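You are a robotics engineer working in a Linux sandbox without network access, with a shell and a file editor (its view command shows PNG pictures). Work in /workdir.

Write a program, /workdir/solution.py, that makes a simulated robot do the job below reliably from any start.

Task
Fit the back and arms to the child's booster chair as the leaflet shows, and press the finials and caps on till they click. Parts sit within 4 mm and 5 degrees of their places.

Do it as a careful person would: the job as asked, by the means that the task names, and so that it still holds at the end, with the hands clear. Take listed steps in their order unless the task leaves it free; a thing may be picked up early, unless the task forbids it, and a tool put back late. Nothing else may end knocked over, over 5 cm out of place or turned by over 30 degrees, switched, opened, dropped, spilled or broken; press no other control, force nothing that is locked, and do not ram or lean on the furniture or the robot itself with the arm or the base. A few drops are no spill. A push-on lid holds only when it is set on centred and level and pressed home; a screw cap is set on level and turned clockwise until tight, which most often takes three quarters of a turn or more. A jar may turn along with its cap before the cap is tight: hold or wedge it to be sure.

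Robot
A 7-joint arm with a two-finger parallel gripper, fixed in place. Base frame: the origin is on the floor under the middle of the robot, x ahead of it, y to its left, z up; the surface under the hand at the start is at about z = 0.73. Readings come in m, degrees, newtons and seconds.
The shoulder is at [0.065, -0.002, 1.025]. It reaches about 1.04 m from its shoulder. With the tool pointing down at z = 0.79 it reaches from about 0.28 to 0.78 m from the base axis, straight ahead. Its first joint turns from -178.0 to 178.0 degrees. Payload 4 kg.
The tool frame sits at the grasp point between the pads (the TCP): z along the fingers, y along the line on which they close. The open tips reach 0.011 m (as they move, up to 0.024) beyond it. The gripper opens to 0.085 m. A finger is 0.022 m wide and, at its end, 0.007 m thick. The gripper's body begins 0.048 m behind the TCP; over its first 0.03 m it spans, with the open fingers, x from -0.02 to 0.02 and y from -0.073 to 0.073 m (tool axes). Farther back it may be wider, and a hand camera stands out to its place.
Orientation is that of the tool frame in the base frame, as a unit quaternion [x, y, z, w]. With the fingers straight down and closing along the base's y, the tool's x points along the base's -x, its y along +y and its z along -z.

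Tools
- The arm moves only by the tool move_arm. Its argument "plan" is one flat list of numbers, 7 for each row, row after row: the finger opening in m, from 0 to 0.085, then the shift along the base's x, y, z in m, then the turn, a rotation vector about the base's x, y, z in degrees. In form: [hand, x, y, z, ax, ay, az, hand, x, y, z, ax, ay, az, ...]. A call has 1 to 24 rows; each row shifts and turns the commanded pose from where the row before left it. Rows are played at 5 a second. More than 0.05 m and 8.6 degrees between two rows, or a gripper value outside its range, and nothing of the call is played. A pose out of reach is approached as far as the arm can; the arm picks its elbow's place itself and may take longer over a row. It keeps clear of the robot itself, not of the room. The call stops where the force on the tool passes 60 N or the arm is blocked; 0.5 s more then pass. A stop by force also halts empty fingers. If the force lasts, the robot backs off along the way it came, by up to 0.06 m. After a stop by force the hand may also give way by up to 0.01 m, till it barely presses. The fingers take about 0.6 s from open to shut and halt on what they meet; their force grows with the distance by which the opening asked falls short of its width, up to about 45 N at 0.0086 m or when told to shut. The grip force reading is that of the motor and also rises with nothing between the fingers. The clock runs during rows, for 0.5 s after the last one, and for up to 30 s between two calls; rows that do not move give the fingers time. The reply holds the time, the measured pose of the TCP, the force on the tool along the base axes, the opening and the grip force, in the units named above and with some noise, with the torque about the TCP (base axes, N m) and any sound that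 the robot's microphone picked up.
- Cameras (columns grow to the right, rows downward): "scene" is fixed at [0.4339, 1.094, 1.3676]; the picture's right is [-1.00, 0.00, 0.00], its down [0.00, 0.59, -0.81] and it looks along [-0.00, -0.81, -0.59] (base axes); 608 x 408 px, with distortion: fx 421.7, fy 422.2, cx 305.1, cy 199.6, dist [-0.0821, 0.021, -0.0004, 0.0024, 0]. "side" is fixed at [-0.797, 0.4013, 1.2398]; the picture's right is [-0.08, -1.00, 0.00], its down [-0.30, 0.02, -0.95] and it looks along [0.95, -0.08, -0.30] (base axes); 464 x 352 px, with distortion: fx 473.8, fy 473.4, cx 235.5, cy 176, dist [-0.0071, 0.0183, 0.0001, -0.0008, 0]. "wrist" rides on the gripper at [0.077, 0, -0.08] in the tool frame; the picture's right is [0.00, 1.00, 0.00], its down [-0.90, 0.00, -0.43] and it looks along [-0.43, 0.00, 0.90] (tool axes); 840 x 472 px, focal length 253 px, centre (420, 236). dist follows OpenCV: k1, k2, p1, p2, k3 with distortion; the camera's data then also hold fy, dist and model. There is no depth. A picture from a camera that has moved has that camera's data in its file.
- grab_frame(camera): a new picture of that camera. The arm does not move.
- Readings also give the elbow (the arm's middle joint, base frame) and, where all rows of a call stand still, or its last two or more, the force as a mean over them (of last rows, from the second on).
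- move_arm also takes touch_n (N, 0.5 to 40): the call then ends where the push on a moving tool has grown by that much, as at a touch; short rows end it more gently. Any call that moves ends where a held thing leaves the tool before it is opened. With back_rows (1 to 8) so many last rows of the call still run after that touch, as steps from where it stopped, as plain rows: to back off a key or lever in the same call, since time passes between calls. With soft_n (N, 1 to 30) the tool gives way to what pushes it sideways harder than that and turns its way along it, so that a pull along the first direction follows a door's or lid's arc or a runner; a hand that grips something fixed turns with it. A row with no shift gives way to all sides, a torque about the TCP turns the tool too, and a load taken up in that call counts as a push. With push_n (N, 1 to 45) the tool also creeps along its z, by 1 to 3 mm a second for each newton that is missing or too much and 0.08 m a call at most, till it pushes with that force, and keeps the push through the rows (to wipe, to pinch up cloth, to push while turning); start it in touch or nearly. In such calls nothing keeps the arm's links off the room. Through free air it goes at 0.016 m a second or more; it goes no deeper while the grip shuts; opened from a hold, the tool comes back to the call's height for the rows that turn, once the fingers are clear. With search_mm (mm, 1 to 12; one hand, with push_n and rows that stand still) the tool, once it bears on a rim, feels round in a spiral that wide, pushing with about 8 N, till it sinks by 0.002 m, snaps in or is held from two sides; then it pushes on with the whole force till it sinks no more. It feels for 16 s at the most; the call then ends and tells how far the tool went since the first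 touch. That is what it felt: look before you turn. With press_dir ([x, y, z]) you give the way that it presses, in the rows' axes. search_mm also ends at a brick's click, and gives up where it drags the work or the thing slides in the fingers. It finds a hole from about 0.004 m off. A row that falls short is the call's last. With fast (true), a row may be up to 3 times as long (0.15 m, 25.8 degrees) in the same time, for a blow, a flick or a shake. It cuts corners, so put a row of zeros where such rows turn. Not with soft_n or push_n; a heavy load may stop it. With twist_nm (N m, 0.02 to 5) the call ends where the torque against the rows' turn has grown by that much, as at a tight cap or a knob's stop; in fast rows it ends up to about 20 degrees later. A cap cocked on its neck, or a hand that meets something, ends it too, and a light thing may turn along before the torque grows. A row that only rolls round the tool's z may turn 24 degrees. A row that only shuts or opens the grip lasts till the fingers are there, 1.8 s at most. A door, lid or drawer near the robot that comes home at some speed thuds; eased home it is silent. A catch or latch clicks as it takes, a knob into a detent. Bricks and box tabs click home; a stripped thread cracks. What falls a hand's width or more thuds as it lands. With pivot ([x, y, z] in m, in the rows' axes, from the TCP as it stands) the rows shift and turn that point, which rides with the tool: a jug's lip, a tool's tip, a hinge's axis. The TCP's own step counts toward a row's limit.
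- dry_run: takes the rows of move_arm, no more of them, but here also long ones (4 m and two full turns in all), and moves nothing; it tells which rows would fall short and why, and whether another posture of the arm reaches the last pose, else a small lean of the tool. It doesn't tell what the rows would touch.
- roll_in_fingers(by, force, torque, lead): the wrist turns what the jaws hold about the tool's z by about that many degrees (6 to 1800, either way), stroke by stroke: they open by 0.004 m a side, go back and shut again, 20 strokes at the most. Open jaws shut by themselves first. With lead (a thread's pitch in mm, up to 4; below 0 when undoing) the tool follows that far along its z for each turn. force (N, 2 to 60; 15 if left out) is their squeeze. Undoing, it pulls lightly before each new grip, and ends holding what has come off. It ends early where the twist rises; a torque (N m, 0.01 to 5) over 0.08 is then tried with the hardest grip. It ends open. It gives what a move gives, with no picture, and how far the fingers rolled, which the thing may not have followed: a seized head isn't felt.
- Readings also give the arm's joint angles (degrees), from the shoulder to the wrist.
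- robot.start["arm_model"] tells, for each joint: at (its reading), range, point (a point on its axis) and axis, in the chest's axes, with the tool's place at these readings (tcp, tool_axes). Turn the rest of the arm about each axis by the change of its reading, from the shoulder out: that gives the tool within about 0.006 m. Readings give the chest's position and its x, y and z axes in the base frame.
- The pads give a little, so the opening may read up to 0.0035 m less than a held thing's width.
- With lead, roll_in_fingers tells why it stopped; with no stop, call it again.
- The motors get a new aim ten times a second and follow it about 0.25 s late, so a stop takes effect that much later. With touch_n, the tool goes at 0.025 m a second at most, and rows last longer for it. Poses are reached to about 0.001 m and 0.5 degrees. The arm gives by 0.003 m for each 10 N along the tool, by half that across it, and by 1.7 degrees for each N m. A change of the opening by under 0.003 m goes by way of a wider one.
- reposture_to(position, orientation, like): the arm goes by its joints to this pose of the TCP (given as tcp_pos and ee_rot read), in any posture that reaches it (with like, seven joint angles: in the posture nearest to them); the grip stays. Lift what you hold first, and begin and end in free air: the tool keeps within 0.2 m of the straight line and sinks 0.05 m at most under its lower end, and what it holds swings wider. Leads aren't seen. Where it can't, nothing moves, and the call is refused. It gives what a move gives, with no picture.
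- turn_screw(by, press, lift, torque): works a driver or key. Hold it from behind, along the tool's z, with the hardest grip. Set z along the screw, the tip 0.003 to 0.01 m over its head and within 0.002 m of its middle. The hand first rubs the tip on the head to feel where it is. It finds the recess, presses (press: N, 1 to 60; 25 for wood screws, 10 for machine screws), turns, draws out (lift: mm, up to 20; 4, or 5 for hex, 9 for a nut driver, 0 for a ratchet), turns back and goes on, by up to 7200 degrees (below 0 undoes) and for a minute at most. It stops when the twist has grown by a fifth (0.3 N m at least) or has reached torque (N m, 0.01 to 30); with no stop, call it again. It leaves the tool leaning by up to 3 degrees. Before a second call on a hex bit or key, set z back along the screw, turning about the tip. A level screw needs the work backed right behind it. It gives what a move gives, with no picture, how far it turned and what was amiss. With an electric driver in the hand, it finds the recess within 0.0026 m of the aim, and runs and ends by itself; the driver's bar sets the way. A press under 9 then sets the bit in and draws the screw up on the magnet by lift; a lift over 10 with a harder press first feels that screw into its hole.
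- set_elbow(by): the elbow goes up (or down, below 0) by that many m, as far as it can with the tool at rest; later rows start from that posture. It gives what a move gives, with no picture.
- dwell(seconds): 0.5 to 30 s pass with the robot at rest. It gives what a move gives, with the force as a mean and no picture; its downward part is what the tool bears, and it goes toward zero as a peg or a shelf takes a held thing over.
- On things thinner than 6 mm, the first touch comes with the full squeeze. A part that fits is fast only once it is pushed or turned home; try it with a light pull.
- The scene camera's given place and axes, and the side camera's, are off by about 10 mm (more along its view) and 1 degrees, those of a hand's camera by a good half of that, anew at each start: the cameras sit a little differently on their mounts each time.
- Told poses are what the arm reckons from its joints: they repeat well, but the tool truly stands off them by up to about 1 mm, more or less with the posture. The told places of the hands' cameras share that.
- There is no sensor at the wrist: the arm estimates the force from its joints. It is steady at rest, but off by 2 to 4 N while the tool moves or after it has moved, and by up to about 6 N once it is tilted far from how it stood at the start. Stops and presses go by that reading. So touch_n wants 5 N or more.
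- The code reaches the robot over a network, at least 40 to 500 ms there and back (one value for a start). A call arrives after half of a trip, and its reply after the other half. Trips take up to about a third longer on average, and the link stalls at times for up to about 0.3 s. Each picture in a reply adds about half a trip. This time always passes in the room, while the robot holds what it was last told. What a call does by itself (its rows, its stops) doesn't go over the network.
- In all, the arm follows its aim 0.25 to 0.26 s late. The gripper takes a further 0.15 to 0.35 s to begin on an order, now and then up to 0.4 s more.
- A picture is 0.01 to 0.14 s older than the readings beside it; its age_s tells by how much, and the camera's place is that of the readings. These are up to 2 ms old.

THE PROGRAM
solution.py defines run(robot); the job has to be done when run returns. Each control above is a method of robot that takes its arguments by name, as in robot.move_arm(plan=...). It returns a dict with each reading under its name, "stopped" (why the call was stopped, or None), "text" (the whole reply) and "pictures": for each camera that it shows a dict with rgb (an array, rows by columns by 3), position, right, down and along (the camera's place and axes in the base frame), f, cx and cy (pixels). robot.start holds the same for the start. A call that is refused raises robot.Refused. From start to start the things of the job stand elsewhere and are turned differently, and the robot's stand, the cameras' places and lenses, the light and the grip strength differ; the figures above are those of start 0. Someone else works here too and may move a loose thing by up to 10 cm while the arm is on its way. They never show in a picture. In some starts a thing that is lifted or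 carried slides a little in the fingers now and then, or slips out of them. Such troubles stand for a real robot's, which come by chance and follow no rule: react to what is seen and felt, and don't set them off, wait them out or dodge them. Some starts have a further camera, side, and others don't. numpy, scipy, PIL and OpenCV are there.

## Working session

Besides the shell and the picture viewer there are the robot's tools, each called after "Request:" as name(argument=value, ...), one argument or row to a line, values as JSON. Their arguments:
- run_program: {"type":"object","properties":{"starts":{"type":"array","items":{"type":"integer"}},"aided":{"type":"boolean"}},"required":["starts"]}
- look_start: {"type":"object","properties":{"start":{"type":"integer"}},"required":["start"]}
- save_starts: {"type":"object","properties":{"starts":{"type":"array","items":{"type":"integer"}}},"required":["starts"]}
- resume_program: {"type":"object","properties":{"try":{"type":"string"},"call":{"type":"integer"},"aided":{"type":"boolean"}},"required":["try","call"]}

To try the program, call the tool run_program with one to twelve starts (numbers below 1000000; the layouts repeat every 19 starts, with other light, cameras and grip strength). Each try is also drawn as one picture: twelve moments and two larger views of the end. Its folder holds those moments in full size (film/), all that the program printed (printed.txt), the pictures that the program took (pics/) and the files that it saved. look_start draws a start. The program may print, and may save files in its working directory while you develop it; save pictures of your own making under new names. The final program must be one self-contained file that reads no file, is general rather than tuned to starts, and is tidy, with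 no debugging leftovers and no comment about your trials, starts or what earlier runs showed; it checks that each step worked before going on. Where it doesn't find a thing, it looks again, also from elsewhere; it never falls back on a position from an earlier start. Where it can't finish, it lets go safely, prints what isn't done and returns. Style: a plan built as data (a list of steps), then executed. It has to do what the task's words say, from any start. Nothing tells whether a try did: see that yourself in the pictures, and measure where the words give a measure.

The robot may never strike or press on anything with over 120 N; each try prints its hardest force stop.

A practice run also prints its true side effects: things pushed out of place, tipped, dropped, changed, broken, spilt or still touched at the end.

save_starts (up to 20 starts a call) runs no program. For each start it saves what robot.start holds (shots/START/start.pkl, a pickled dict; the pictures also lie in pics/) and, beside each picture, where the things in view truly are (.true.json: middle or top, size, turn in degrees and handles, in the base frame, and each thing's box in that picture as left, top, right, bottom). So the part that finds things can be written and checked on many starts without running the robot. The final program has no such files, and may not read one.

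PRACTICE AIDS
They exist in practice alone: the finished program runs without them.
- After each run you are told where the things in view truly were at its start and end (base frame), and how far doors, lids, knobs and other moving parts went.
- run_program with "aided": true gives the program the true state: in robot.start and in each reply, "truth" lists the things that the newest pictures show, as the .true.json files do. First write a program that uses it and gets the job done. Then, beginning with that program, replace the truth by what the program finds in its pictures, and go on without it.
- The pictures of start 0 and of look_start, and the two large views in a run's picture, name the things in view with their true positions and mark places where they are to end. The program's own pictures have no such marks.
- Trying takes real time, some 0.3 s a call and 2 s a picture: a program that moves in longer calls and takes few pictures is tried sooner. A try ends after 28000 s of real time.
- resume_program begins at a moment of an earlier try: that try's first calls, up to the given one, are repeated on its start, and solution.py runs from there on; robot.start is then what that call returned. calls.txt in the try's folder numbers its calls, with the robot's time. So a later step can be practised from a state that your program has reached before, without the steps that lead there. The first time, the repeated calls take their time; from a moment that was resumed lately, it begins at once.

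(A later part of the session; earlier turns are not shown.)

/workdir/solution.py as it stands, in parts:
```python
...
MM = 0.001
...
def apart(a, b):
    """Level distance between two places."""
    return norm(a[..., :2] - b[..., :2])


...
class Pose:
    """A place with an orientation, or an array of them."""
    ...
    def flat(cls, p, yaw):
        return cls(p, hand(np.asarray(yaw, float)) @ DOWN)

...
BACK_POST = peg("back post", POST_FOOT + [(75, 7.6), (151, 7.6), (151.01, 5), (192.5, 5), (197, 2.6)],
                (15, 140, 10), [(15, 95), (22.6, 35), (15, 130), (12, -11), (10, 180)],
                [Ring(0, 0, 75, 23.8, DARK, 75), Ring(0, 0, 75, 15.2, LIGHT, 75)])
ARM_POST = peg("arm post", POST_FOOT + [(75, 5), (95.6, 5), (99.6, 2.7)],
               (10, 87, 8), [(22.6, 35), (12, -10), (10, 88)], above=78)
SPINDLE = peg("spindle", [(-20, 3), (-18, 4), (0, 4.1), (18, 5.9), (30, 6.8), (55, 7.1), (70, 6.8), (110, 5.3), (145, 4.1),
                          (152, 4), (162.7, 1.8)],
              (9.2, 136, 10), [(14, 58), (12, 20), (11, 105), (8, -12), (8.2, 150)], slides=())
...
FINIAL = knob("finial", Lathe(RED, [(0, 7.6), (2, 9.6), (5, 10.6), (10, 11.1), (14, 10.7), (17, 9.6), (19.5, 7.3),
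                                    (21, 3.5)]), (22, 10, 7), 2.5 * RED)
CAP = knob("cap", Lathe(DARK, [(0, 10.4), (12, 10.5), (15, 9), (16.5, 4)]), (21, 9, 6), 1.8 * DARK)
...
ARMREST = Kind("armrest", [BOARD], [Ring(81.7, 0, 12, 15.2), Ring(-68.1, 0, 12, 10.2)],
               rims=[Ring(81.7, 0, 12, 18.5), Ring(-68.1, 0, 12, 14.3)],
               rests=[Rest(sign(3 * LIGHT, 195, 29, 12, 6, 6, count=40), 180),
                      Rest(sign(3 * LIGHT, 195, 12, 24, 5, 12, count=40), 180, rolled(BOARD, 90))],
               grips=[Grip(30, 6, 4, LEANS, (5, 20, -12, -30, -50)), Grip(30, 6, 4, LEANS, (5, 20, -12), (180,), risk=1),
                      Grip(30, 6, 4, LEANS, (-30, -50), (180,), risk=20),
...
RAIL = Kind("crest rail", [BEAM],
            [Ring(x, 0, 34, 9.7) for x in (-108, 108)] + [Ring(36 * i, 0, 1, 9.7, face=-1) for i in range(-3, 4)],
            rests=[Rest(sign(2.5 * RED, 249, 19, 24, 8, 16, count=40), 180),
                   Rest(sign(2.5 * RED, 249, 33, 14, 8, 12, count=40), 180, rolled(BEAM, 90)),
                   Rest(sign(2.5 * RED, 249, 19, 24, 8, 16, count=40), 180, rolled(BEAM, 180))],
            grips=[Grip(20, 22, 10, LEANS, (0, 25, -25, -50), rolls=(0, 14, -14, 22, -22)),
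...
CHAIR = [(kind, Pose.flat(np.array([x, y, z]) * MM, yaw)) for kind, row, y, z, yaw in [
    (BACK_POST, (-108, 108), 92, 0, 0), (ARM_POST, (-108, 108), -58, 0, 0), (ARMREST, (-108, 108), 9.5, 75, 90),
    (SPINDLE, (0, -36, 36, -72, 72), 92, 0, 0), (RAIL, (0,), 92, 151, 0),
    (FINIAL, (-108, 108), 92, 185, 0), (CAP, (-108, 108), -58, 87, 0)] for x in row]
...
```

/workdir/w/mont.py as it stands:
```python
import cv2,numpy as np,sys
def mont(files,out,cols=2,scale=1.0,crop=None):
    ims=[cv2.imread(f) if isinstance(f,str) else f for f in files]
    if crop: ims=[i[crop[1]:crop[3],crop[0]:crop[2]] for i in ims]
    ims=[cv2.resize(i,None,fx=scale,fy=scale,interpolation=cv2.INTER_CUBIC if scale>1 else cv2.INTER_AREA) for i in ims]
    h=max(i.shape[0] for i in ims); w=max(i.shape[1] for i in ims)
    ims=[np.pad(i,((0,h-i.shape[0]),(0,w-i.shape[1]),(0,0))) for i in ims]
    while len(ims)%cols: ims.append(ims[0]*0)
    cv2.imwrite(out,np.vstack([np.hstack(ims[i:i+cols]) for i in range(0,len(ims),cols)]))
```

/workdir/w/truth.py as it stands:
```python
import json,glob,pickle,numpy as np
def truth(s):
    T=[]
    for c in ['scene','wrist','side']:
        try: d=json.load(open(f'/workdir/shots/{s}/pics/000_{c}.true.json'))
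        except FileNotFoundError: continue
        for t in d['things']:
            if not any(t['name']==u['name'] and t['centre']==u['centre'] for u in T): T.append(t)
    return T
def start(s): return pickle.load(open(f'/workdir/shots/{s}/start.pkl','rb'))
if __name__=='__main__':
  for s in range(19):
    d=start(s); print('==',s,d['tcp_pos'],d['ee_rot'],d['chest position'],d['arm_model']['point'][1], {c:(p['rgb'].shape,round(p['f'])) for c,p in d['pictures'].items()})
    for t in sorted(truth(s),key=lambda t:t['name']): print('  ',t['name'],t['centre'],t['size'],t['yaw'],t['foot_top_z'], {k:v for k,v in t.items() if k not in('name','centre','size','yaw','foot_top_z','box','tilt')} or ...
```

Request:
run_program(
  starts=[284,285,286,287,288,289,290,291,292,293],
)

```text
start 284: the program ran to its end; ended at 540 s after 346 calls; force stops 0; side effects: none; picture: runs/064_start284/film.png
truly, at the start (base frame, m): booster chair seat middle [0.376, 0.498, 0.759], turned -44.0 degrees; chair back post middle [0.587, 0.385, 0.844], turned -49.0 degrees; chair back post middle [0.555, 0.421, 0.844], turned -49.0 degrees; chair arm post middle [0.437, 0.252, 0.795], turned -49.0 degrees; chair arm post middle [0.405, 0.288, 0.795], turned -49.0 degrees; chair spindle middle [0.55, 0.352, 0.826], turned -49.0 degrees; chair spindle middle [0.518, 0.388, 0.826], turned -49.0 degrees; chair spindle middle [0.512, 0.318, 0.826], turned -49.0 degrees; chair spindle middle [0.48, 0.354, 0.826], turned -49.0 degrees; chair spindle middle [0.475, 0.285, 0.826], turned -49.0 degrees; chair armrest middle [0.373, 0.739, 0.736], turned -144.0 degrees; chair armrest middle [0.195, 0.638, 0.736], turned 145.0 degrees; red crest rail middle [0.603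, 0.278, 0.747], turned 43.0 degrees; red chair finial middle [0.19, 0.426, 0.741], turned -147.0 degrees; red chair finial middle [0.337, 0.279, 0.741], turned 161.0 degrees; dark armrest cap middle [0.394, 0.222, 0.738], turned 43.0 degrees
truly, at the end (base frame, m): booster chair seat middle [0.356, 0.476, 0.759], turned -44.0 degrees; chair back post middle [0.498, 0.469, 0.864], turned -43.0 degrees; chair back post middle [0.342, 0.618, 0.864], turned -14.0 degrees; chair arm post middle [0.395, 0.36, 0.815], turned -29.0 degrees; chair arm post middle [0.238, 0.509, 0.815], turned -14.0 degrees; chair spindle middle [0.368, 0.593, 0.846], turned 32.0 degrees; chair spindle middle [0.472, 0.493, 0.846], turned 16.0 degrees; chair spindle middle [0.394, 0.568, 0.846], turned 31.0 degrees; chair spindle middle [0.446, 0.518, 0.846], turned 16.0 degrees; chair spindle middle [0.42, 0.543, 0.846], turned -28.0 degrees; chair armrest middle [0.441, 0.409, 0.857], turned -44.0 degrees; chair armrest middle [0.285, 0.558, 0.857], turned -44.0 degrees; red crest rail middle [0.42, 0.543, 0.943], turned 136.0 degrees; red chair finial middle [0.342, 0.618, 0.971], turned -101.0 degrees; red chair finial middle [0.498, 0.469, 0.971], turned -154.0 degrees; dark armrest cap middle [0.238, 0.508, 0.872], turned 89.0 degrees
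The chair is put together.

start 285: the program ran to its end; ended at 577 s after 361 calls; force stops 0; side effects: none; picture: runs/064_start285/film.png
truly, at the start (base frame, m): booster chair seat middle [0.449, 0.43, 0.759], turned -40.0 degrees; chair back post middle [0.659, 0.289, 0.844], turned -44.0 degrees; chair back post middle [0.624, 0.322, 0.844], turned -44.0 degrees; chair arm post middle [0.52, 0.145, 0.795], turned -44.0 degrees; chair arm post middle [0.485, 0.178, 0.795], turned -44.0 degrees; chair spindle middle [0.624, 0.253, 0.826], turned -44.0 degrees; chair spindle middle [0.59, 0.286, 0.826], turned -44.0 degrees; chair spindle middle [0.589, 0.217, 0.826], turned -44.0 degrees; chair spindle middle [0.555, 0.25, 0.826], turned -44.0 degrees; chair spindle middle [0.555, 0.181, 0.826], turned -44.0 degrees; chair armrest middle [0.374, 0.622, 0.736], turned -45.0 degrees; chair armrest middle [0.254, 0.598, 0.736], turned -35.0 degrees; red crest rail middle [0.716, 0.211, 0.747], turned -137.0 degrees; red chair finial middle [0.393, 0.157, 0.741], turned 110.0 degrees; red chair finial middle [0.114, 0.45, 0.741], turned 40.0 degrees; dark armrest cap middle [0.254, 0.502, 0.738], turned 113.0 degrees
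truly, at the end (base frame, m): booster chair seat middle [0.429, 0.405, 0.759], turned -40.0 degrees; chair back post middle [0.571, 0.408, 0.864], turned -40.0 degrees; chair back post middle [0.405, 0.545, 0.864], turned -26.0 degrees; chair arm post middle [0.309, 0.43, 0.815], turned 6.0 degrees; chair arm post middle [0.476, 0.292, 0.815], turned -24.0 degrees; chair spindle middle [0.433, 0.522, 0.846], turned -69.0 degrees; chair spindle middle [0.543, 0.43, 0.846], turned 35.0 degrees; chair spindle middle [0.516, 0.453, 0.846], turned -70.0 degrees; chair spindle middle [0.488, 0.476, 0.846], turned -25.0 degrees; chair spindle middle [0.46, 0.499, 0.846], turned 51.0 degrees; chair armrest middle [0.519, 0.345, 0.857], turned -40.0 degrees; chair armrest middle [0.352, 0.482, 0.857], turned -40.0 degrees; red crest rail middle [0.488, 0.476, 0.943], turned 140.0 degrees; red chair finial middle [0.571, 0.408, 0.971], turned -126.0 degrees; red chair finial middle [0.405, 0.545, 0.971], turned -31.0 degrees; dark armrest cap middle [0.476, 0.292, 0.872], turned 74.0 degrees
The chair is put together.

start 286: the program ran to its end; ended at 560 s after 368 calls; force stops 0; side effects: none; picture: runs/064_start286/film.png
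truly, at the start (base frame, m): booster chair seat middle [0.391, 0.461, 0.759], turned -136.0 degrees; chair back post middle [0.549, 0.321, 0.844], turned -37.0 degrees; chair back post middle [0.51, 0.35, 0.844], turned -37.0 degrees; chair arm post middle [0.429, 0.161, 0.795], turned -37.0 degrees; chair arm post middle [0.39, 0.19, 0.795], turned -37.0 degrees; chair spindle middle [0.519, 0.281, 0.826], turned -37.0 degrees; chair spindle middle [0.48, 0.31, 0.826], turned -37.0 degrees; chair spindle middle [0.489, 0.241, 0.826], turned -37.0 degrees; chair spindle middle [0.45, 0.27, 0.826], turned -37.0 degrees; chair spindle middle [0.459, 0.201, 0.826], turned -37.0 degrees; chair armrest middle [0.305, 0.717, 0.736], turned -48.0 degrees; chair armrest middle [0.142, 0.62, 0.736], turned 33.0 degrees; red crest rail middle [0.586, 0.223, 0.747], turned 46.0 degrees; red chair finial middle [0.265, 0.283, 0.741], turned -27.0 degrees; red chair finial middle [0.196, 0.418, 0.741], turned 69.0 degrees; dark armrest cap middle [0.25, 0.331, 0.738], turned -41.0 degrees
truly, at the end (base frame, m): booster chair seat middle [0.391, 0.461, 0.759], turned -136.0 degrees; chair back post middle [0.377, 0.32, 0.864], turned -31.0 degrees; chair back post middle [0.533, 0.47, 0.864], turned -32.0 degrees; chair arm post middle [0.429, 0.577, 0.815], turned -1.0 degrees; chair arm post middle [0.273, 0.427, 0.815], turned 1.0 degrees; chair spindle middle [0.429, 0.369, 0.846], turned -1.0 degrees; chair spindle middle [0.455, 0.394, 0.846], turned -31.0 degrees; chair spindle middle [0.403, 0.344, 0.846], turned 14.0 degrees; chair spindle middle [0.507, 0.444, 0.846], turned -46.0 degrees; chair spindle middle [0.481, 0.419, 0.846], turned -1.0 degrees; chair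 armrest middle [0.321, 0.379, 0.857], turned -136.0 degrees; chair armrest middle [0.476, 0.529, 0.857], turned -136.0 degrees; red crest rail middle [0.455, 0.395, 0.943], turned 44.0 degrees; red chair finial middle [0.533, 0.47, 0.971], turned -119.0 degrees; red chair finial middle [0.377, 0.32, 0.971], turned 66.0 degrees; dark armrest cap middle [0.273, 0.427, 0.872], turned -88.0 degrees
The chair is put together.

start 287: the program ran to its end; ended at 509 s after 318 calls; force stops 0; side effects: none; picture: runs/064_start287/film.png
truly, at the start (base frame, m): booster chair seat middle [0.34, 0.482, 0.759], turned -45.0 degrees; chair back post middle [0.574, 0.41, 0.844], turned -44.0 degrees; chair back post middle [0.54, 0.443, 0.844], turned -44.0 degrees; chair arm post middle [0.435, 0.266, 0.795], turned -44.0 degrees; chair arm post middle [0.401, 0.3, 0.795], turned -44.0 degrees; chair spindle middle [0.539, 0.374, 0.826], turned -44.0 degrees; chair spindle middle [0.505, 0.407, 0.826], turned -44.0 degrees; chair spindle middle [0.505, 0.338, 0.826], turned -44.0 degrees; chair spindle middle [0.47, 0.371, 0.826], turned -44.0 degrees; chair spindle middle [0.47, 0.302, 0.826], turned -44.0 degrees; chair armrest middle [0.325, 0.713, 0.736], turned -52.0 degrees; chair armrest middle [0.255, 0.757, 0.736], turned -47.0 degrees; red crest rail middle [0.596, 0.294, 0.747], turned 59.0 degrees; red chair finial middle [0.192, 0.58, 0.741], turned 86.0 degrees; red chair finial middle [0.277, 0.279, 0.741], turned -107.0 degrees; dark armrest cap middle [0.434, 0.638, 0.738], turned -125.0 degrees
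truly, at the end (base frame, m): booster chair seat middle [0.34, 0.482, 0.759], turned -45.0 degrees; chair back post middle [0.482, 0.47, 0.864], turned -30.0 degrees; chair back post middle [0.329, 0.623, 0.864], turned -16.0 degrees; chair arm post middle [0.375, 0.364, 0.815], turned -31.0 degrees; chair arm post middle [0.223, 0.517, 0.815], turned -15.0 degrees; chair spindle middle [0.354, 0.598, 0.846], turned 30.0 degrees; chair spindle middle [0.456, 0.496, 0.846], turned 15.0 degrees; chair spindle middle [0.405, 0.547, 0.846], turned -15.0 degrees; chair spindle middle [0.38, 0.572, 0.846], turned 15.0 degrees; chair spindle middle [0.431, 0.521, 0.846], turned 30.0 degrees; chair armrest middle [0.271, 0.565, 0.857], turned -45.0 degrees; chair armrest middle [0.424, 0.412, 0.857], turned -45.0 degrees; red crest rail middle [0.405, 0.547, 0.943], turned -45.0 degrees; red chair finial middle [0.482, 0.47, 0.971], turned 146.0 degrees; red chair finial middle [0.329, 0.623, 0.971], turned -4.0 degrees; dark armrest cap middle [0.375, 0.364, 0.872], turned -170.0 degrees
The chair is put together.

start 288: the program ran to its end; ended at 640 s after 349 calls; force stops 0; side effects: none; picture: runs/064_start288/film.png
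truly, at the start (base frame, m): booster chair seat middle [0.488, 0.411, 0.759], turned -46.0 degrees; chair back post middle [0.673, 0.278, 0.844], turned -48.0 degrees; chair back post middle [0.641, 0.314, 0.844], turned -48.0 degrees; chair arm post middle [0.525, 0.144, 0.795], turned -48.0 degrees; chair arm post middle [0.492, 0.18, 0.795], turned -48.0 degrees; chair spindle middle [0.636, 0.245, 0.826], turned -48.0 degrees; chair spindle middle [0.604, 0.28, 0.826], turned -48.0 degrees; chair spindle middle [0.599, 0.211, 0.826], turned -48.0 degrees; chair spindle middle [0.567, 0.247, 0.826], turned -48.0 degrees; chair spindle middle [0.562, 0.178, 0.826], turned -48.0 degrees; chair armrest middle [0.246, 0.519, 0.736], turned 58.0 degrees; chair armrest middle [0.407, 0.65, 0.736], turned -25.0 degrees; red crest rail middle [0.736, 0.227, 0.747], turned 57.0 degrees; red chair finial middle [0.328, 0.321, 0.741], turned 69.0 degrees; red chair finial middle [0.414, 0.25, 0.741], turned -32.0 degrees; dark armrest cap middle [0.236, 0.374, 0.738], turned 167.0 degrees
truly, at the end (base frame, m): booster chair seat middle [0.455, 0.379, 0.759], turned -46.0 degrees; chair back post middle [0.596, 0.366, 0.864], turned -46.0 degrees; chair back post middle [0.445, 0.52, 0.864], turned -15.0 degrees; chair arm post middle [0.338, 0.415, 0.815], turned 0.0 degrees; chair arm post middle [0.489, 0.261, 0.815], turned -48.0 degrees; chair spindle middle [0.495, 0.469, 0.846], turned 29.0 degrees; chair spindle middle [0.546, 0.417, 0.846], turned -91.0 degrees; chair spindle middle [0.47, 0.495, 0.846], turned -91.0 degrees; chair spindle middle [0.521, 0.443, 0.846], turned -31.0 degrees; chair spindle middle [0.571, 0.392, 0.846], turned 45.0 degrees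; chair armrest middle [0.537, 0.309, 0.857], turned -46.0 degrees; chair armrest middle [0.386, 0.463, 0.857], turned -46.0 degrees; red crest rail middle [0.521, 0.443, 0.943], turned -46.0 degrees; red chair finial middle [0.596, 0.366, 0.971], turned 100.0 degrees; red chair finial middle [0.445, 0.52, 0.971], turned -17.0 degrees; dark armrest cap middle [0.338, 0.415, 0.872], turned 166.0 degrees
The chair is put together.

start 289: the program ran to its end; ended at 517 s after 325 calls; force stops 0; side effects: none; picture: runs/064_start289/film.png
truly, at the start (base frame, m): booster chair seat middle [0.411, 0.411, 0.759], turned -45.0 degrees; chair back post middle [0.652, 0.309, 0.844], turned -47.0 degrees; chair back post middle [0.62, 0.345, 0.844], turned -47.0 degrees; chair arm post middle [0.505, 0.174, 0.795], turned -47.0 degrees; chair arm post middle [0.473, 0.209, 0.795], turned -47.0 degrees; chair spindle middle [0.616, 0.275, 0.826], turned -47.0 degrees; chair spindle middle [0.583, 0.311, 0.826], turned -47.0 degrees; chair spindle middle [0.579, 0.241, 0.826], turned -47.0 degrees; chair spindle middle [0.546, 0.277, 0.826], turned -47.0 degrees; chair spindle middle [0.542, 0.208, 0.826], turned -47.0 degrees; chair armrest middle [0.565, 0.491, 0.736], turned -134.0 degrees; chair armrest middle [0.355, 0.65, 0.736], turned -75.0 degrees; red crest rail middle [0.667, 0.235, 0.747], turned 39.0 degrees; red chair finial middle [0.234, 0.36, 0.741], turned 40.0 degrees; red chair finial middle [0.285, 0.526, 0.741], turned -48.0 degrees; dark armrest cap middle [0.263, 0.304, 0.738], turned 91.0 degrees
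truly, at the end (base frame, m): booster chair seat middle [0.411, 0.411, 0.759], turned -45.0 degrees; chair back post middle [0.552, 0.4, 0.864], turned -31.0 degrees; chair back post middle [0.399, 0.552, 0.864], turned -17.0 degrees; chair arm post middle [0.446, 0.293, 0.815], turned -25.0 degrees; chair arm post middle [0.293, 0.446, 0.815], turned -13.0 degrees; chair spindle middle [0.425, 0.527, 0.846], turned -90.0 degrees; chair spindle middle [0.527, 0.425, 0.846], turned 30.0 degrees; chair spindle middle [0.501, 0.451, 0.846], turned 30.0 degrees; chair spindle middle [0.476, 0.476, 0.846], turned -30.0 degrees; chair spindle middle [0.45, 0.501, 0.846], turned 30.0 degrees; chair armrest middle [0.494, 0.341, 0.857], turned -45.0 degrees; chair armrest middle [0.341, 0.494, 0.857], turned -45.0 degrees; red crest rail middle [0.476, 0.476, 0.943], turned 135.0 degrees; red chair finial middle [0.399, 0.552, 0.971], turned 99.0 degrees; red chair finial middle [0.552, 0.4, 0.971], turned 159.0 degrees; dark armrest cap middle [0.293, 0.446, 0.872], turned 95.0 degrees
The chair is put together.

start 290: the program ran to its end; ended at 601 s after 392 calls; force stops 0; side effects: none; picture: runs/064_start290/film.png
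truly, at the start (base frame, m): booster chair seat middle [0.459, 0.592, 0.759], turned -124.0 degrees; chair back post middle [0.633, 0.449, 0.844], turned -42.0 degrees; chair back post middle [0.598, 0.481, 0.844], turned -42.0 degrees; chair arm post middle [0.5, 0.299, 0.795], turned -42.0 degrees; chair arm post middle [0.464, 0.331, 0.795], turned -42.0 degrees; chair spindle middle [0.6, 0.411, 0.826], turned -42.0 degrees; chair spindle middle [0.564, 0.443, 0.826], turned -42.0 degrees; chair spindle middle [0.567, 0.374, 0.826], turned -42.0 degrees; chair spindle middle [0.531, 0.406, 0.826], turned -42.0 degrees; chair spindle middle [0.533, 0.337, 0.826], turned -42.0 degrees; chair armrest middle [0.148, 0.675, 0.736], turned 77.0 degrees; chair armrest middle [0.305, 0.774, 0.736], turned -62.0 degrees; red crest rail middle [0.685, 0.383, 0.747], turned -144.0 degrees; red chair finial middle [0.283, 0.444, 0.741], turned -151.0 degrees; red chair finial middle [0.404, 0.297, 0.741], turned 108.0 degrees; dark armrest cap middle [0.232, 0.488, 0.738], turned -164.0 degrees
truly, at the end (base frame, m): booster chair seat middle [0.374, 0.46, 0.759], turned -122.0 degrees; chair back post middle [0.394, 0.319, 0.864], turned -34.0 degrees; chair back post middle [0.51, 0.502, 0.864], turned -34.0 degrees; chair arm post middle [0.383, 0.582, 0.815], turned -22.0 degrees; chair arm post middle [0.267, 0.399, 0.815], turned -34.0 degrees; chair spindle middle [0.413, 0.349, 0.846], turned -167.0 degrees; chair spindle middle [0.49, 0.471, 0.846], turned -34.0 degrees; chair spindle middle [0.452, 0.41, 0.846], turned -33.0 degrees; chair spindle middle [0.433, 0.38, 0.846], turned -63.0 degrees; chair spindle middle [0.471, 0.441, 0.846], turned -32.0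 degrees; chair armrest middle [0.44, 0.546, 0.857], turned -122.0 degrees; chair armrest middle [0.325, 0.363, 0.857], turned -122.0 degrees; red crest rail middle [0.452, 0.41, 0.943], turned -122.0 degrees; red chair finial middle [0.394, 0.319, 0.971], turned -171.0 degrees; red chair finial middle [0.509, 0.502, 0.971], turned 45.0 degrees; dark armrest cap middle [0.383, 0.582, 0.872], turned -172.0 degrees
The chair is put together.

start 291: the program ran to its end; ended at 711 s after 400 calls; force stops 0; side effects: none; picture: runs/064_start291/film.png
truly, at the start (base frame, m): booster chair seat middle [0.472, 0.514, 0.759], turned -137.0 degrees; chair back post middle [0.635, 0.344, 0.844], turned -53.0 degrees; chair back post middle [0.606, 0.382, 0.844], turned -53.0 degrees; chair arm post middle [0.476, 0.223, 0.795], turned -53.0 degrees; chair arm post middle [0.447, 0.261, 0.795], turned -53.0 degrees; chair spindle middle [0.596, 0.314, 0.826], turned -53.0 degrees; chair spindle middle [0.566, 0.352, 0.826], turned -53.0 degrees; chair spindle middle [0.556, 0.284, 0.826], turned -53.0 degrees; chair spindle middle [0.527, 0.322, 0.826], turned -53.0 degrees; chair spindle middle [0.516, 0.253, 0.826], turned -53.0 degrees; chair armrest middle [0.447, 0.769, 0.736], turned -42.0 degrees; chair armrest middle [0.325, 0.73, 0.736], turned -41.0 degrees; red crest rail middle [0.661, 0.239, 0.747], turned -135.0 degrees; red chair finial middle [0.337, 0.358, 0.741], turned -47.0 degrees; red chair finial middle [0.161, 0.53, 0.741], turned 78.0 degrees; dark armrest cap middle [0.213, 0.483, 0.738], turned 17.0 degrees
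truly, at the end (base frame, m): booster chair seat middle [0.385, 0.443, 0.759], turned -136.0 degrees; chair back post middle [0.37, 0.302, 0.864], turned -34.0 degrees; chair back post middle [0.526, 0.451, 0.864], turned -35.0 degrees; chair arm post middle [0.266, 0.411, 0.815], turned -17.0 degrees; chair arm post middle [0.423, 0.56, 0.815], turned -32.0 degrees; chair spindle middle [0.474, 0.401, 0.846], turned -17.0 degrees; chair spindle middle [0.422, 0.352, 0.846], turned -16.0 degrees; chair spindle middle [0.396, 0.327, 0.846], turned -2.0 degrees; chair spindle middle [0.5, 0.426, 0.846], turned -61.0 degrees; chair spindle middle [0.448, 0.377, 0.846], turned -32.0 degrees; chair armrest middle [0.313, 0.361, 0.857], turned -137.0 degrees; chair armrest middle [0.47, 0.51, 0.857], turned -137.0 degrees; red crest rail middle [0.448, 0.376, 0.942], turned -137.0 degrees; red chair finial middle [0.526, 0.451, 0.971], turned -34.0 degrees; red chair finial middle [0.37, 0.302, 0.971], turned 62.0 degrees; dark armrest cap middle [0.423, 0.56, 0.872], turned 0.0 degrees
The chair is put together.

start 292: the program ran to its end; ended at 759 s after 392 calls; force stops 0; side effects: none; picture: runs/064_start292/film.png
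truly, at the start (base frame, m): booster chair seat middle [0.711, 0.098, 0.759], turned -91.0 degrees; chair back post middle [0.785, -0.12, 0.844], turned -74.0 degrees; chair back post middle [0.771, -0.074, 0.844], turned -74.0 degrees; chair arm post middle [0.592, -0.175, 0.795], turned -74.0 degrees; chair arm post middle [0.579, -0.129, 0.795], turned -74.0 degrees; chair spindle middle [0.737, -0.134, 0.826], turned -74.0 degrees; chair spindle middle [0.723, -0.087, 0.826], turned -74.0 degrees; chair spindle middle [0.689, -0.147, 0.826], turned -74.0 degrees; chair spindle middle [0.675, -0.101, 0.826], turned -74.0 degrees; chair spindle middle [0.641, -0.161, 0.826], turned -74.0 degrees; chair armrest middle [0.777, 0.274, 0.736], turned -82.0 degrees; chair armrest middle [0.698, 0.355, 0.736], turned -83.0 degrees; red crest rail middle [0.649, -0.241, 0.747], turned -6.0 degrees; red chair finial middle [0.546, 0.075, 0.741], turned -172.0 degrees; red chair finial middle [0.513, 0.266, 0.741], turned -114.0 degrees; dark armrest cap middle [0.495, -0.042, 0.738], turned 121.0 degrees
truly, at the end (base frame, m): booster chair seat middle [0.617, 0.107, 0.759], turned -91.0 degrees; chair back post middle [0.707, -0.002, 0.864], turned -61.0 degrees; chair back post middle [0.711, 0.214, 0.864], turned -63.0 degrees; chair arm post middle [0.557, 0.0, 0.815], turned -58.0 degrees; chair arm post middle [0.561, 0.216, 0.815], turned -31.0 degrees; chair spindle middle [0.71, 0.142, 0.846], turned -106.0 degrees; chair spindle middle [0.708, 0.033, 0.846], turned -1.0 degrees; chair spindle middle [0.709, 0.105, 0.846], turned -45.0 degrees; chair spindle middle [0.708, 0.07, 0.846], turned 0.0 degrees; chair spindle middle [0.71, 0.177, 0.846],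 turned 14.0 degrees; chair armrest middle [0.625, -0.001, 0.857], turned -91.0 degrees; chair armrest middle [0.629, 0.215, 0.857], turned -91.0 degrees; red crest rail middle [0.709, 0.106, 0.943], turned 89.0 degrees; red chair finial middle [0.707, -0.002, 0.971], turned -89.0 degrees; red chair finial middle [0.711, 0.214, 0.971], turned -129.0 degrees; dark armrest cap middle [0.557, 0.0, 0.872], turned 48.0 degrees
The chair is put together.

start 293: the program ran to its end; ended at 645 s after 397 calls; force stops 0; side effects: none; picture: runs/064_start293/film.png
truly, at the start (base frame, m): booster chair seat middle [0.374, 0.442, 0.759], turned -45.0 degrees; chair back post middle [0.623, 0.361, 0.844], turned -44.0 degrees; chair back post middle [0.589, 0.395, 0.844], turned -44.0 degrees; chair arm post middle [0.483, 0.218, 0.795], turned -44.0 degrees; chair arm post middle [0.449, 0.252, 0.795], turned -44.0 degrees; chair spindle middle [0.588, 0.326, 0.826], turned -44.0 degrees; chair spindle middle [0.554, 0.359, 0.826], turned -44.0 degrees; chair spindle middle [0.553, 0.29, 0.826], turned -44.0 degrees; chair spindle middle [0.519, 0.323, 0.826], turned -44.0 degrees; chair spindle middle [0.518, 0.254, 0.826], turned -44.0 degrees; chair armrest middle [0.537, 0.533, 0.736], turned -147.0 degrees; chair armrest middle [0.343, 0.746, 0.736], turned -47.0 degrees; red crest rail middle [0.611, 0.24, 0.747], turned 33.0 degrees; red chair finial middle [0.13, 0.545, 0.741], turned 91.0 degrees; red chair finial middle [0.177, 0.37, 0.741], turned 151.0 degrees; dark armrest cap middle [0.212, 0.537, 0.738], turned 18.0 degrees
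truly, at the end (base frame, m): booster chair seat middle [0.374, 0.442, 0.759], turned -45.0 degrees; chair back post middle [0.516, 0.43, 0.864], turned -31.0 degrees; chair back post middle [0.364, 0.584, 0.864], turned -15.0 degrees; chair arm post middle [0.409, 0.325, 0.815], turned -15.0 degrees; chair arm post middle [0.257, 0.478, 0.815], turned 0.0 degrees; chair spindle middle [0.44, 0.507, 0.846], turned -16.0 degrees; chair spindle middle [0.415, 0.533, 0.846], turned 30.0 degrees; chair spindle middle [0.389, 0.558, 0.846], turned -90.0 degrees; chair spindle middle [0.465, 0.481, 0.846], turned 29.0 degrees; chair spindle middle [0.49, 0.456, 0.846], turned 29.0 degrees; chair armrest middle [0.457, 0.372, 0.857], turned -45.0 degrees; chair armrest middle [0.306, 0.526, 0.857], turned -45.0 degrees; red crest rail middle [0.44, 0.507, 0.943], turned 135.0 degrees; red chair finial middle [0.364, 0.584, 0.971], turned 76.0 degrees; red chair finial middle [0.516, 0.43, 0.971], turned 91.0 degrees; dark armrest cap middle [0.409, 0.325, 0.872], turned -25.0 degrees
Trying to fit the crest rail at 0 mm: the crest rail has moved along its length.
Trying to fit the cap at 108 mm: the part slipped out of the fingers.
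The chair is put together.
```

```bash
cd /workdir; ls runs/064_start284 runs/064_start284/film; ls runs/064_start284/pics | tail -4; cat w/ends.py | head -40; grep -il "force\|hardest" runs/064_start284/*.txt; tail -3 runs/064_start284/calls.txt
```

```text
runs/064_start284:
calls.txt
film
film.png
pics
printed.txt
solution.py

runs/064_start284/film:
00_0s.png
01_18s.png
02_55s.png
03_83s.png
04_108s.png
05_138s.png
06_186s.png
07_232s.png
08_290s.png
09_364s.png
10_453s.png
11_540s.png
387_wrist.json
387_wrist.png
389_wrist.json
389_wrist.png
import sys,glob,cv2,json,numpy as np,re
from mont import mont
ims=[]
for d in sorted(glob.glob(f'/workdir/runs/{sys.argv[1]}_start*')):
    f=sorted(glob.glob(d+'/pics/*_wrist.png'))[-2]; im=cv2.imread(f)
    b,g,r=[c.astype(int) for c in cv2.split(im)]; m=((r>1.9*g)&(r>1.9*b)&(r>70)).astype(np.uint8); n,l,st,c=cv2.connectedComponentsWithStats(cv2.dilate(m,np.ones((5,5))))
    x,y=c[1+st[1:,4].argmax()].astype(int) if n>1 else (420,236)
    x0=int(np.clip(x-150,0,840-300)); y0=int(np.clip(y-90,0,472-260)); im=im[y0:y0+260,x0:x0+300].copy()
    cv2.putText(im,d.split('start')[1],(4,18),0,0.6,(0,255,255),2); ims.append(im)
mont(ims,'/workdir/w/a.png',cols=5,scale=1.0)
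344 537.9 s grab_frame
345 540.1 s move_arm
346 540.1 s grab_frame
```

View /workdir/runs/064_start293/film.png

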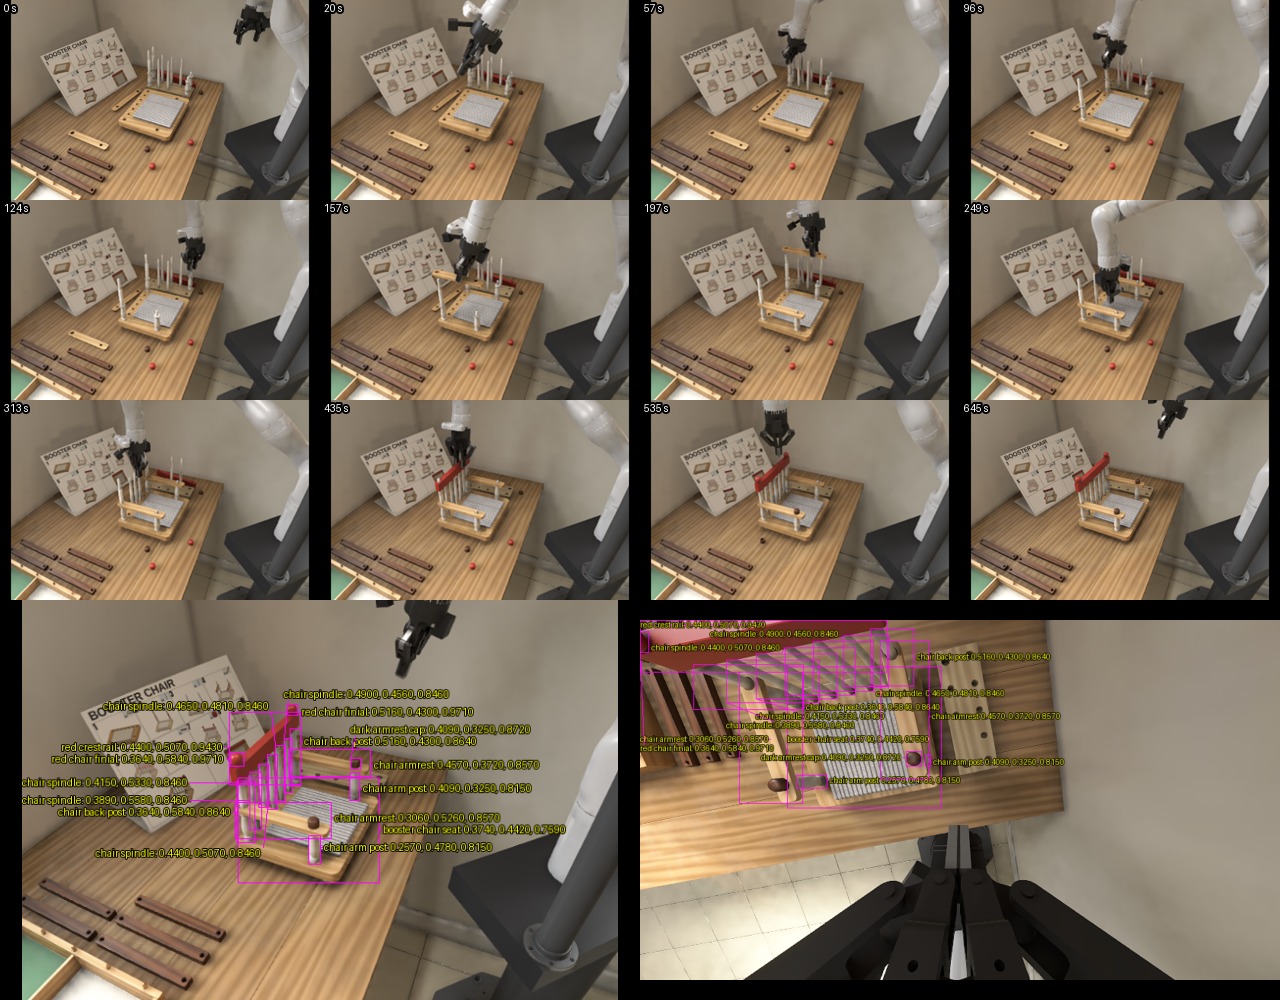

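```bash
cd /workdir/w; python - <<'E'
import glob,cv2,numpy as np
from mont import mont
ims=[]
for d in sorted(glob.glob('/workdir/runs/064_start*')):
    im=cv2.imread(sorted(glob.glob(d+'/film/*.png'))[-1]); H,W=im.shape[:2]
    b,g,r=[c.astype(int) for c in cv2.split(im)]; m=((r>2.1*g)&(r>2.1*b)&(r>60)).astype(np.uint8); n,l,st,c=cv2.connectedComponentsWithStats(cv2.dilate(m,np.ones((5,5))))
    x,y=c[1+st[1:,4].argmax()].astype(int)
    x0=int(np.clip(x-95,0,W-230)); y0=int(np.clip(y-60,0,H-200)); im=cv2.resize(im[y0:y0+200,x0:x0+230],None,fx=1.6,fy=1.6,interpolation=cv2.INTER_CUBIC)
    cv2.putText(im,d.split('start')[1],(4,18),0,0.6,(0,255,255),2); ims.append(im)
print(H,W)
mont(ims,'/workdir/w/a.png',cols=4,scale=1.0)
E
cat ../runs/064_start293/printed.txt | cut -c1-200 | head; grep -c . ../runs/064_start293/calls.txt
```

```text
400 640
Trying to fit the crest rail at 0 mm: the crest rail has moved along its length.
Trying to fit the cap at 108 mm: the part slipped out of the fingers.
The chair is put together.
397
```

View /workdir/w/a.png

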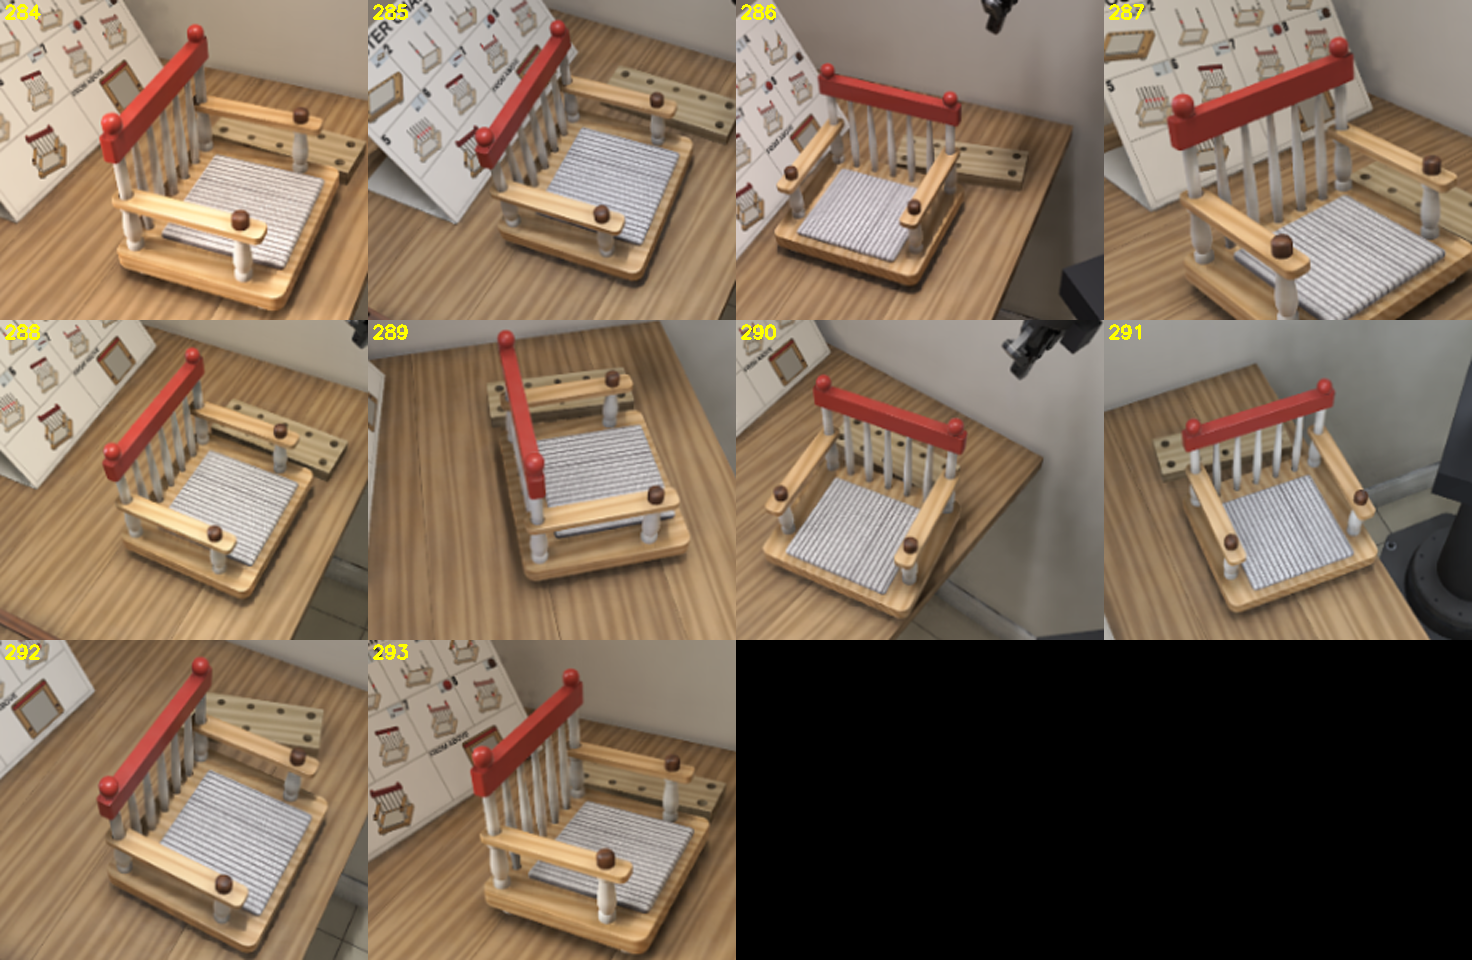

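```bash
cd /workdir/w; cat > meas.py <<'E'
from lib import *
import sys
# seat x y yaw; then back posts, arm posts, spindles, armrests, rail, finials, cap (mm)
for line in sys.stdin:
    n,*v=map(float,line.split()); seat=np.array(v[:3]); P=np.reshape(v[3:],(-1,2))
    kinds=[BACK_POST]*2+[ARM_POST]*2+[SPINDLE]*5+[ARMREST]*2+[RAIL]+[FINIAL]*2+[CAP]
    def err(yaw):
        S=Pose.flat(np.r_[seat[:2]*MM,0],yaw)
        return max(min(apart((S*pl).p,np.r_[p*MM,0]) for k,pl in CHAIR if k is kind) for kind,p in zip(kinds,P))/MM
    print(int(n),'worst offset at the told turn %.1f mm, within its rounding %.1f mm'%(err(seat[2]),min(err(seat[2]+d) for d in np.linspace(-.5,.5,11))))
E
python meas.py <<'E'
284 356 476 -44 498 469 342 618 395 360 238 509 368 593 472 493 394 568 446 518 420 543 441 409 285 558 420 543 342 618 498 469 238 508
285 429 405 -40 571 408 405 545 309 430 476 292 433 522 543 430 516 453 488 476 460 499 519 345 352 482 488 476 571 408 405 545 476 292
286 391 461 -136 377 320 533 470 429 577 273 427 429 369 455 394 403 344 507 444 481 419 321 379 476 529 455 395 533 470 377 320 273 427
287 340 482 -45 482 470 329 623 375 364 223 517 354 598 456 496 405 547 380 572 431 521 271 565 424 412 405 547 482 470 329 623 375 364
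288 455 379 -46 596 366 445 520 338 415 489 261 495 469 546 417 470 495 521 443 571 392 537 309 386 463 521 443 596 366 445 520 338 415
289 411 411 -45 552 400 399 552 446 293 293 446 425 527 527 425 501 451 476 476 450 501 494 341 341 494 476 476 399 552 552 400 293 446
290 374 460 -122 394 319 510 502 383 582 267 399 413 349 490 471 452 410 433 380 471 441 440 546 325 363 452 410 394 319 509 502 383 582
291 385 443 -136 370 302 526 451 266 411 423 560 474 401 422 352 396 327 500 426 448 377 313 361 470 510 448 376 526 451 370 302 423 560
292 617 107 -91 707 -2 711 214 557 0 561 216 710 142 708 33 709 105 708 70 710 177 625 -1 629 215 709 106 707 -2 711 214 557 0
293 374 442 -45 516 430 364 584 409 325 257 478 440 507 415 533 389 558 465 481 490 456 457 372 306 526 440 507 364 584 516 430 409 325
E
cd ..; cmp solution.py w/final_v3.py && echo same; grep -n -i "truth\|open(\|pickle\|imwrite\|debug\|TODO\|\btrial\|start [0-9]\|earlier\|print(" solution.py; sed -n 1,30p solution.py
```

```text
284 worst offset at the told turn 1.9 mm, within its rounding 1.2 mm
285 worst offset at the told turn 2.4 mm, within its rounding 1.5 mm
286 worst offset at the told turn 1.1 mm, within its rounding 1.1 mm
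287 worst offset at the told turn 1.0 mm, within its rounding 1.0 mm
288 worst offset at the told turn 1.4 mm, within its rounding 0.7 mm
289 worst offset at the told turn 0.8 mm, within its rounding 0.8 mm
290 worst offset at the told turn 1.5 mm, within its rounding 1.0 mm
291 worst offset at the told turn 1.7 mm, within its rounding 0.8 mm
292 worst offset at the told turn 0.7 mm, within its rounding 0.7 mm
293 worst offset at the told turn 1.9 mm, within its rounding 1.0 mm
same
2296:            print(f"Trying to {step.words}: {trouble}.")
2305:            print("Not done:", "; ".join(left.words for left in PLAN[done:]))
2307:    print("The chair is put together.")
from collections import namedtuple
from contextlib import contextmanager, suppress
from copy import copy
from itertools import islice, product

import cv2
import numpy as np
from scipy.spatial.transform import Rotation

UP = np.array([0.0, 0.0, 1.0])
DOWN = np.diag([1.0, -1.0, -1.0])
MM = 0.001


class Trouble(Exception):
    """A step did not work out."""


class Slipped(Trouble):
    """The part is no longer between the fingers."""


class NoWay(Trouble):
    """The hand cannot get there; it has not moved."""


# --------------------------------------------------------------------------- geometry

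def heading(degrees):
    a = np.radians(degrees)
```

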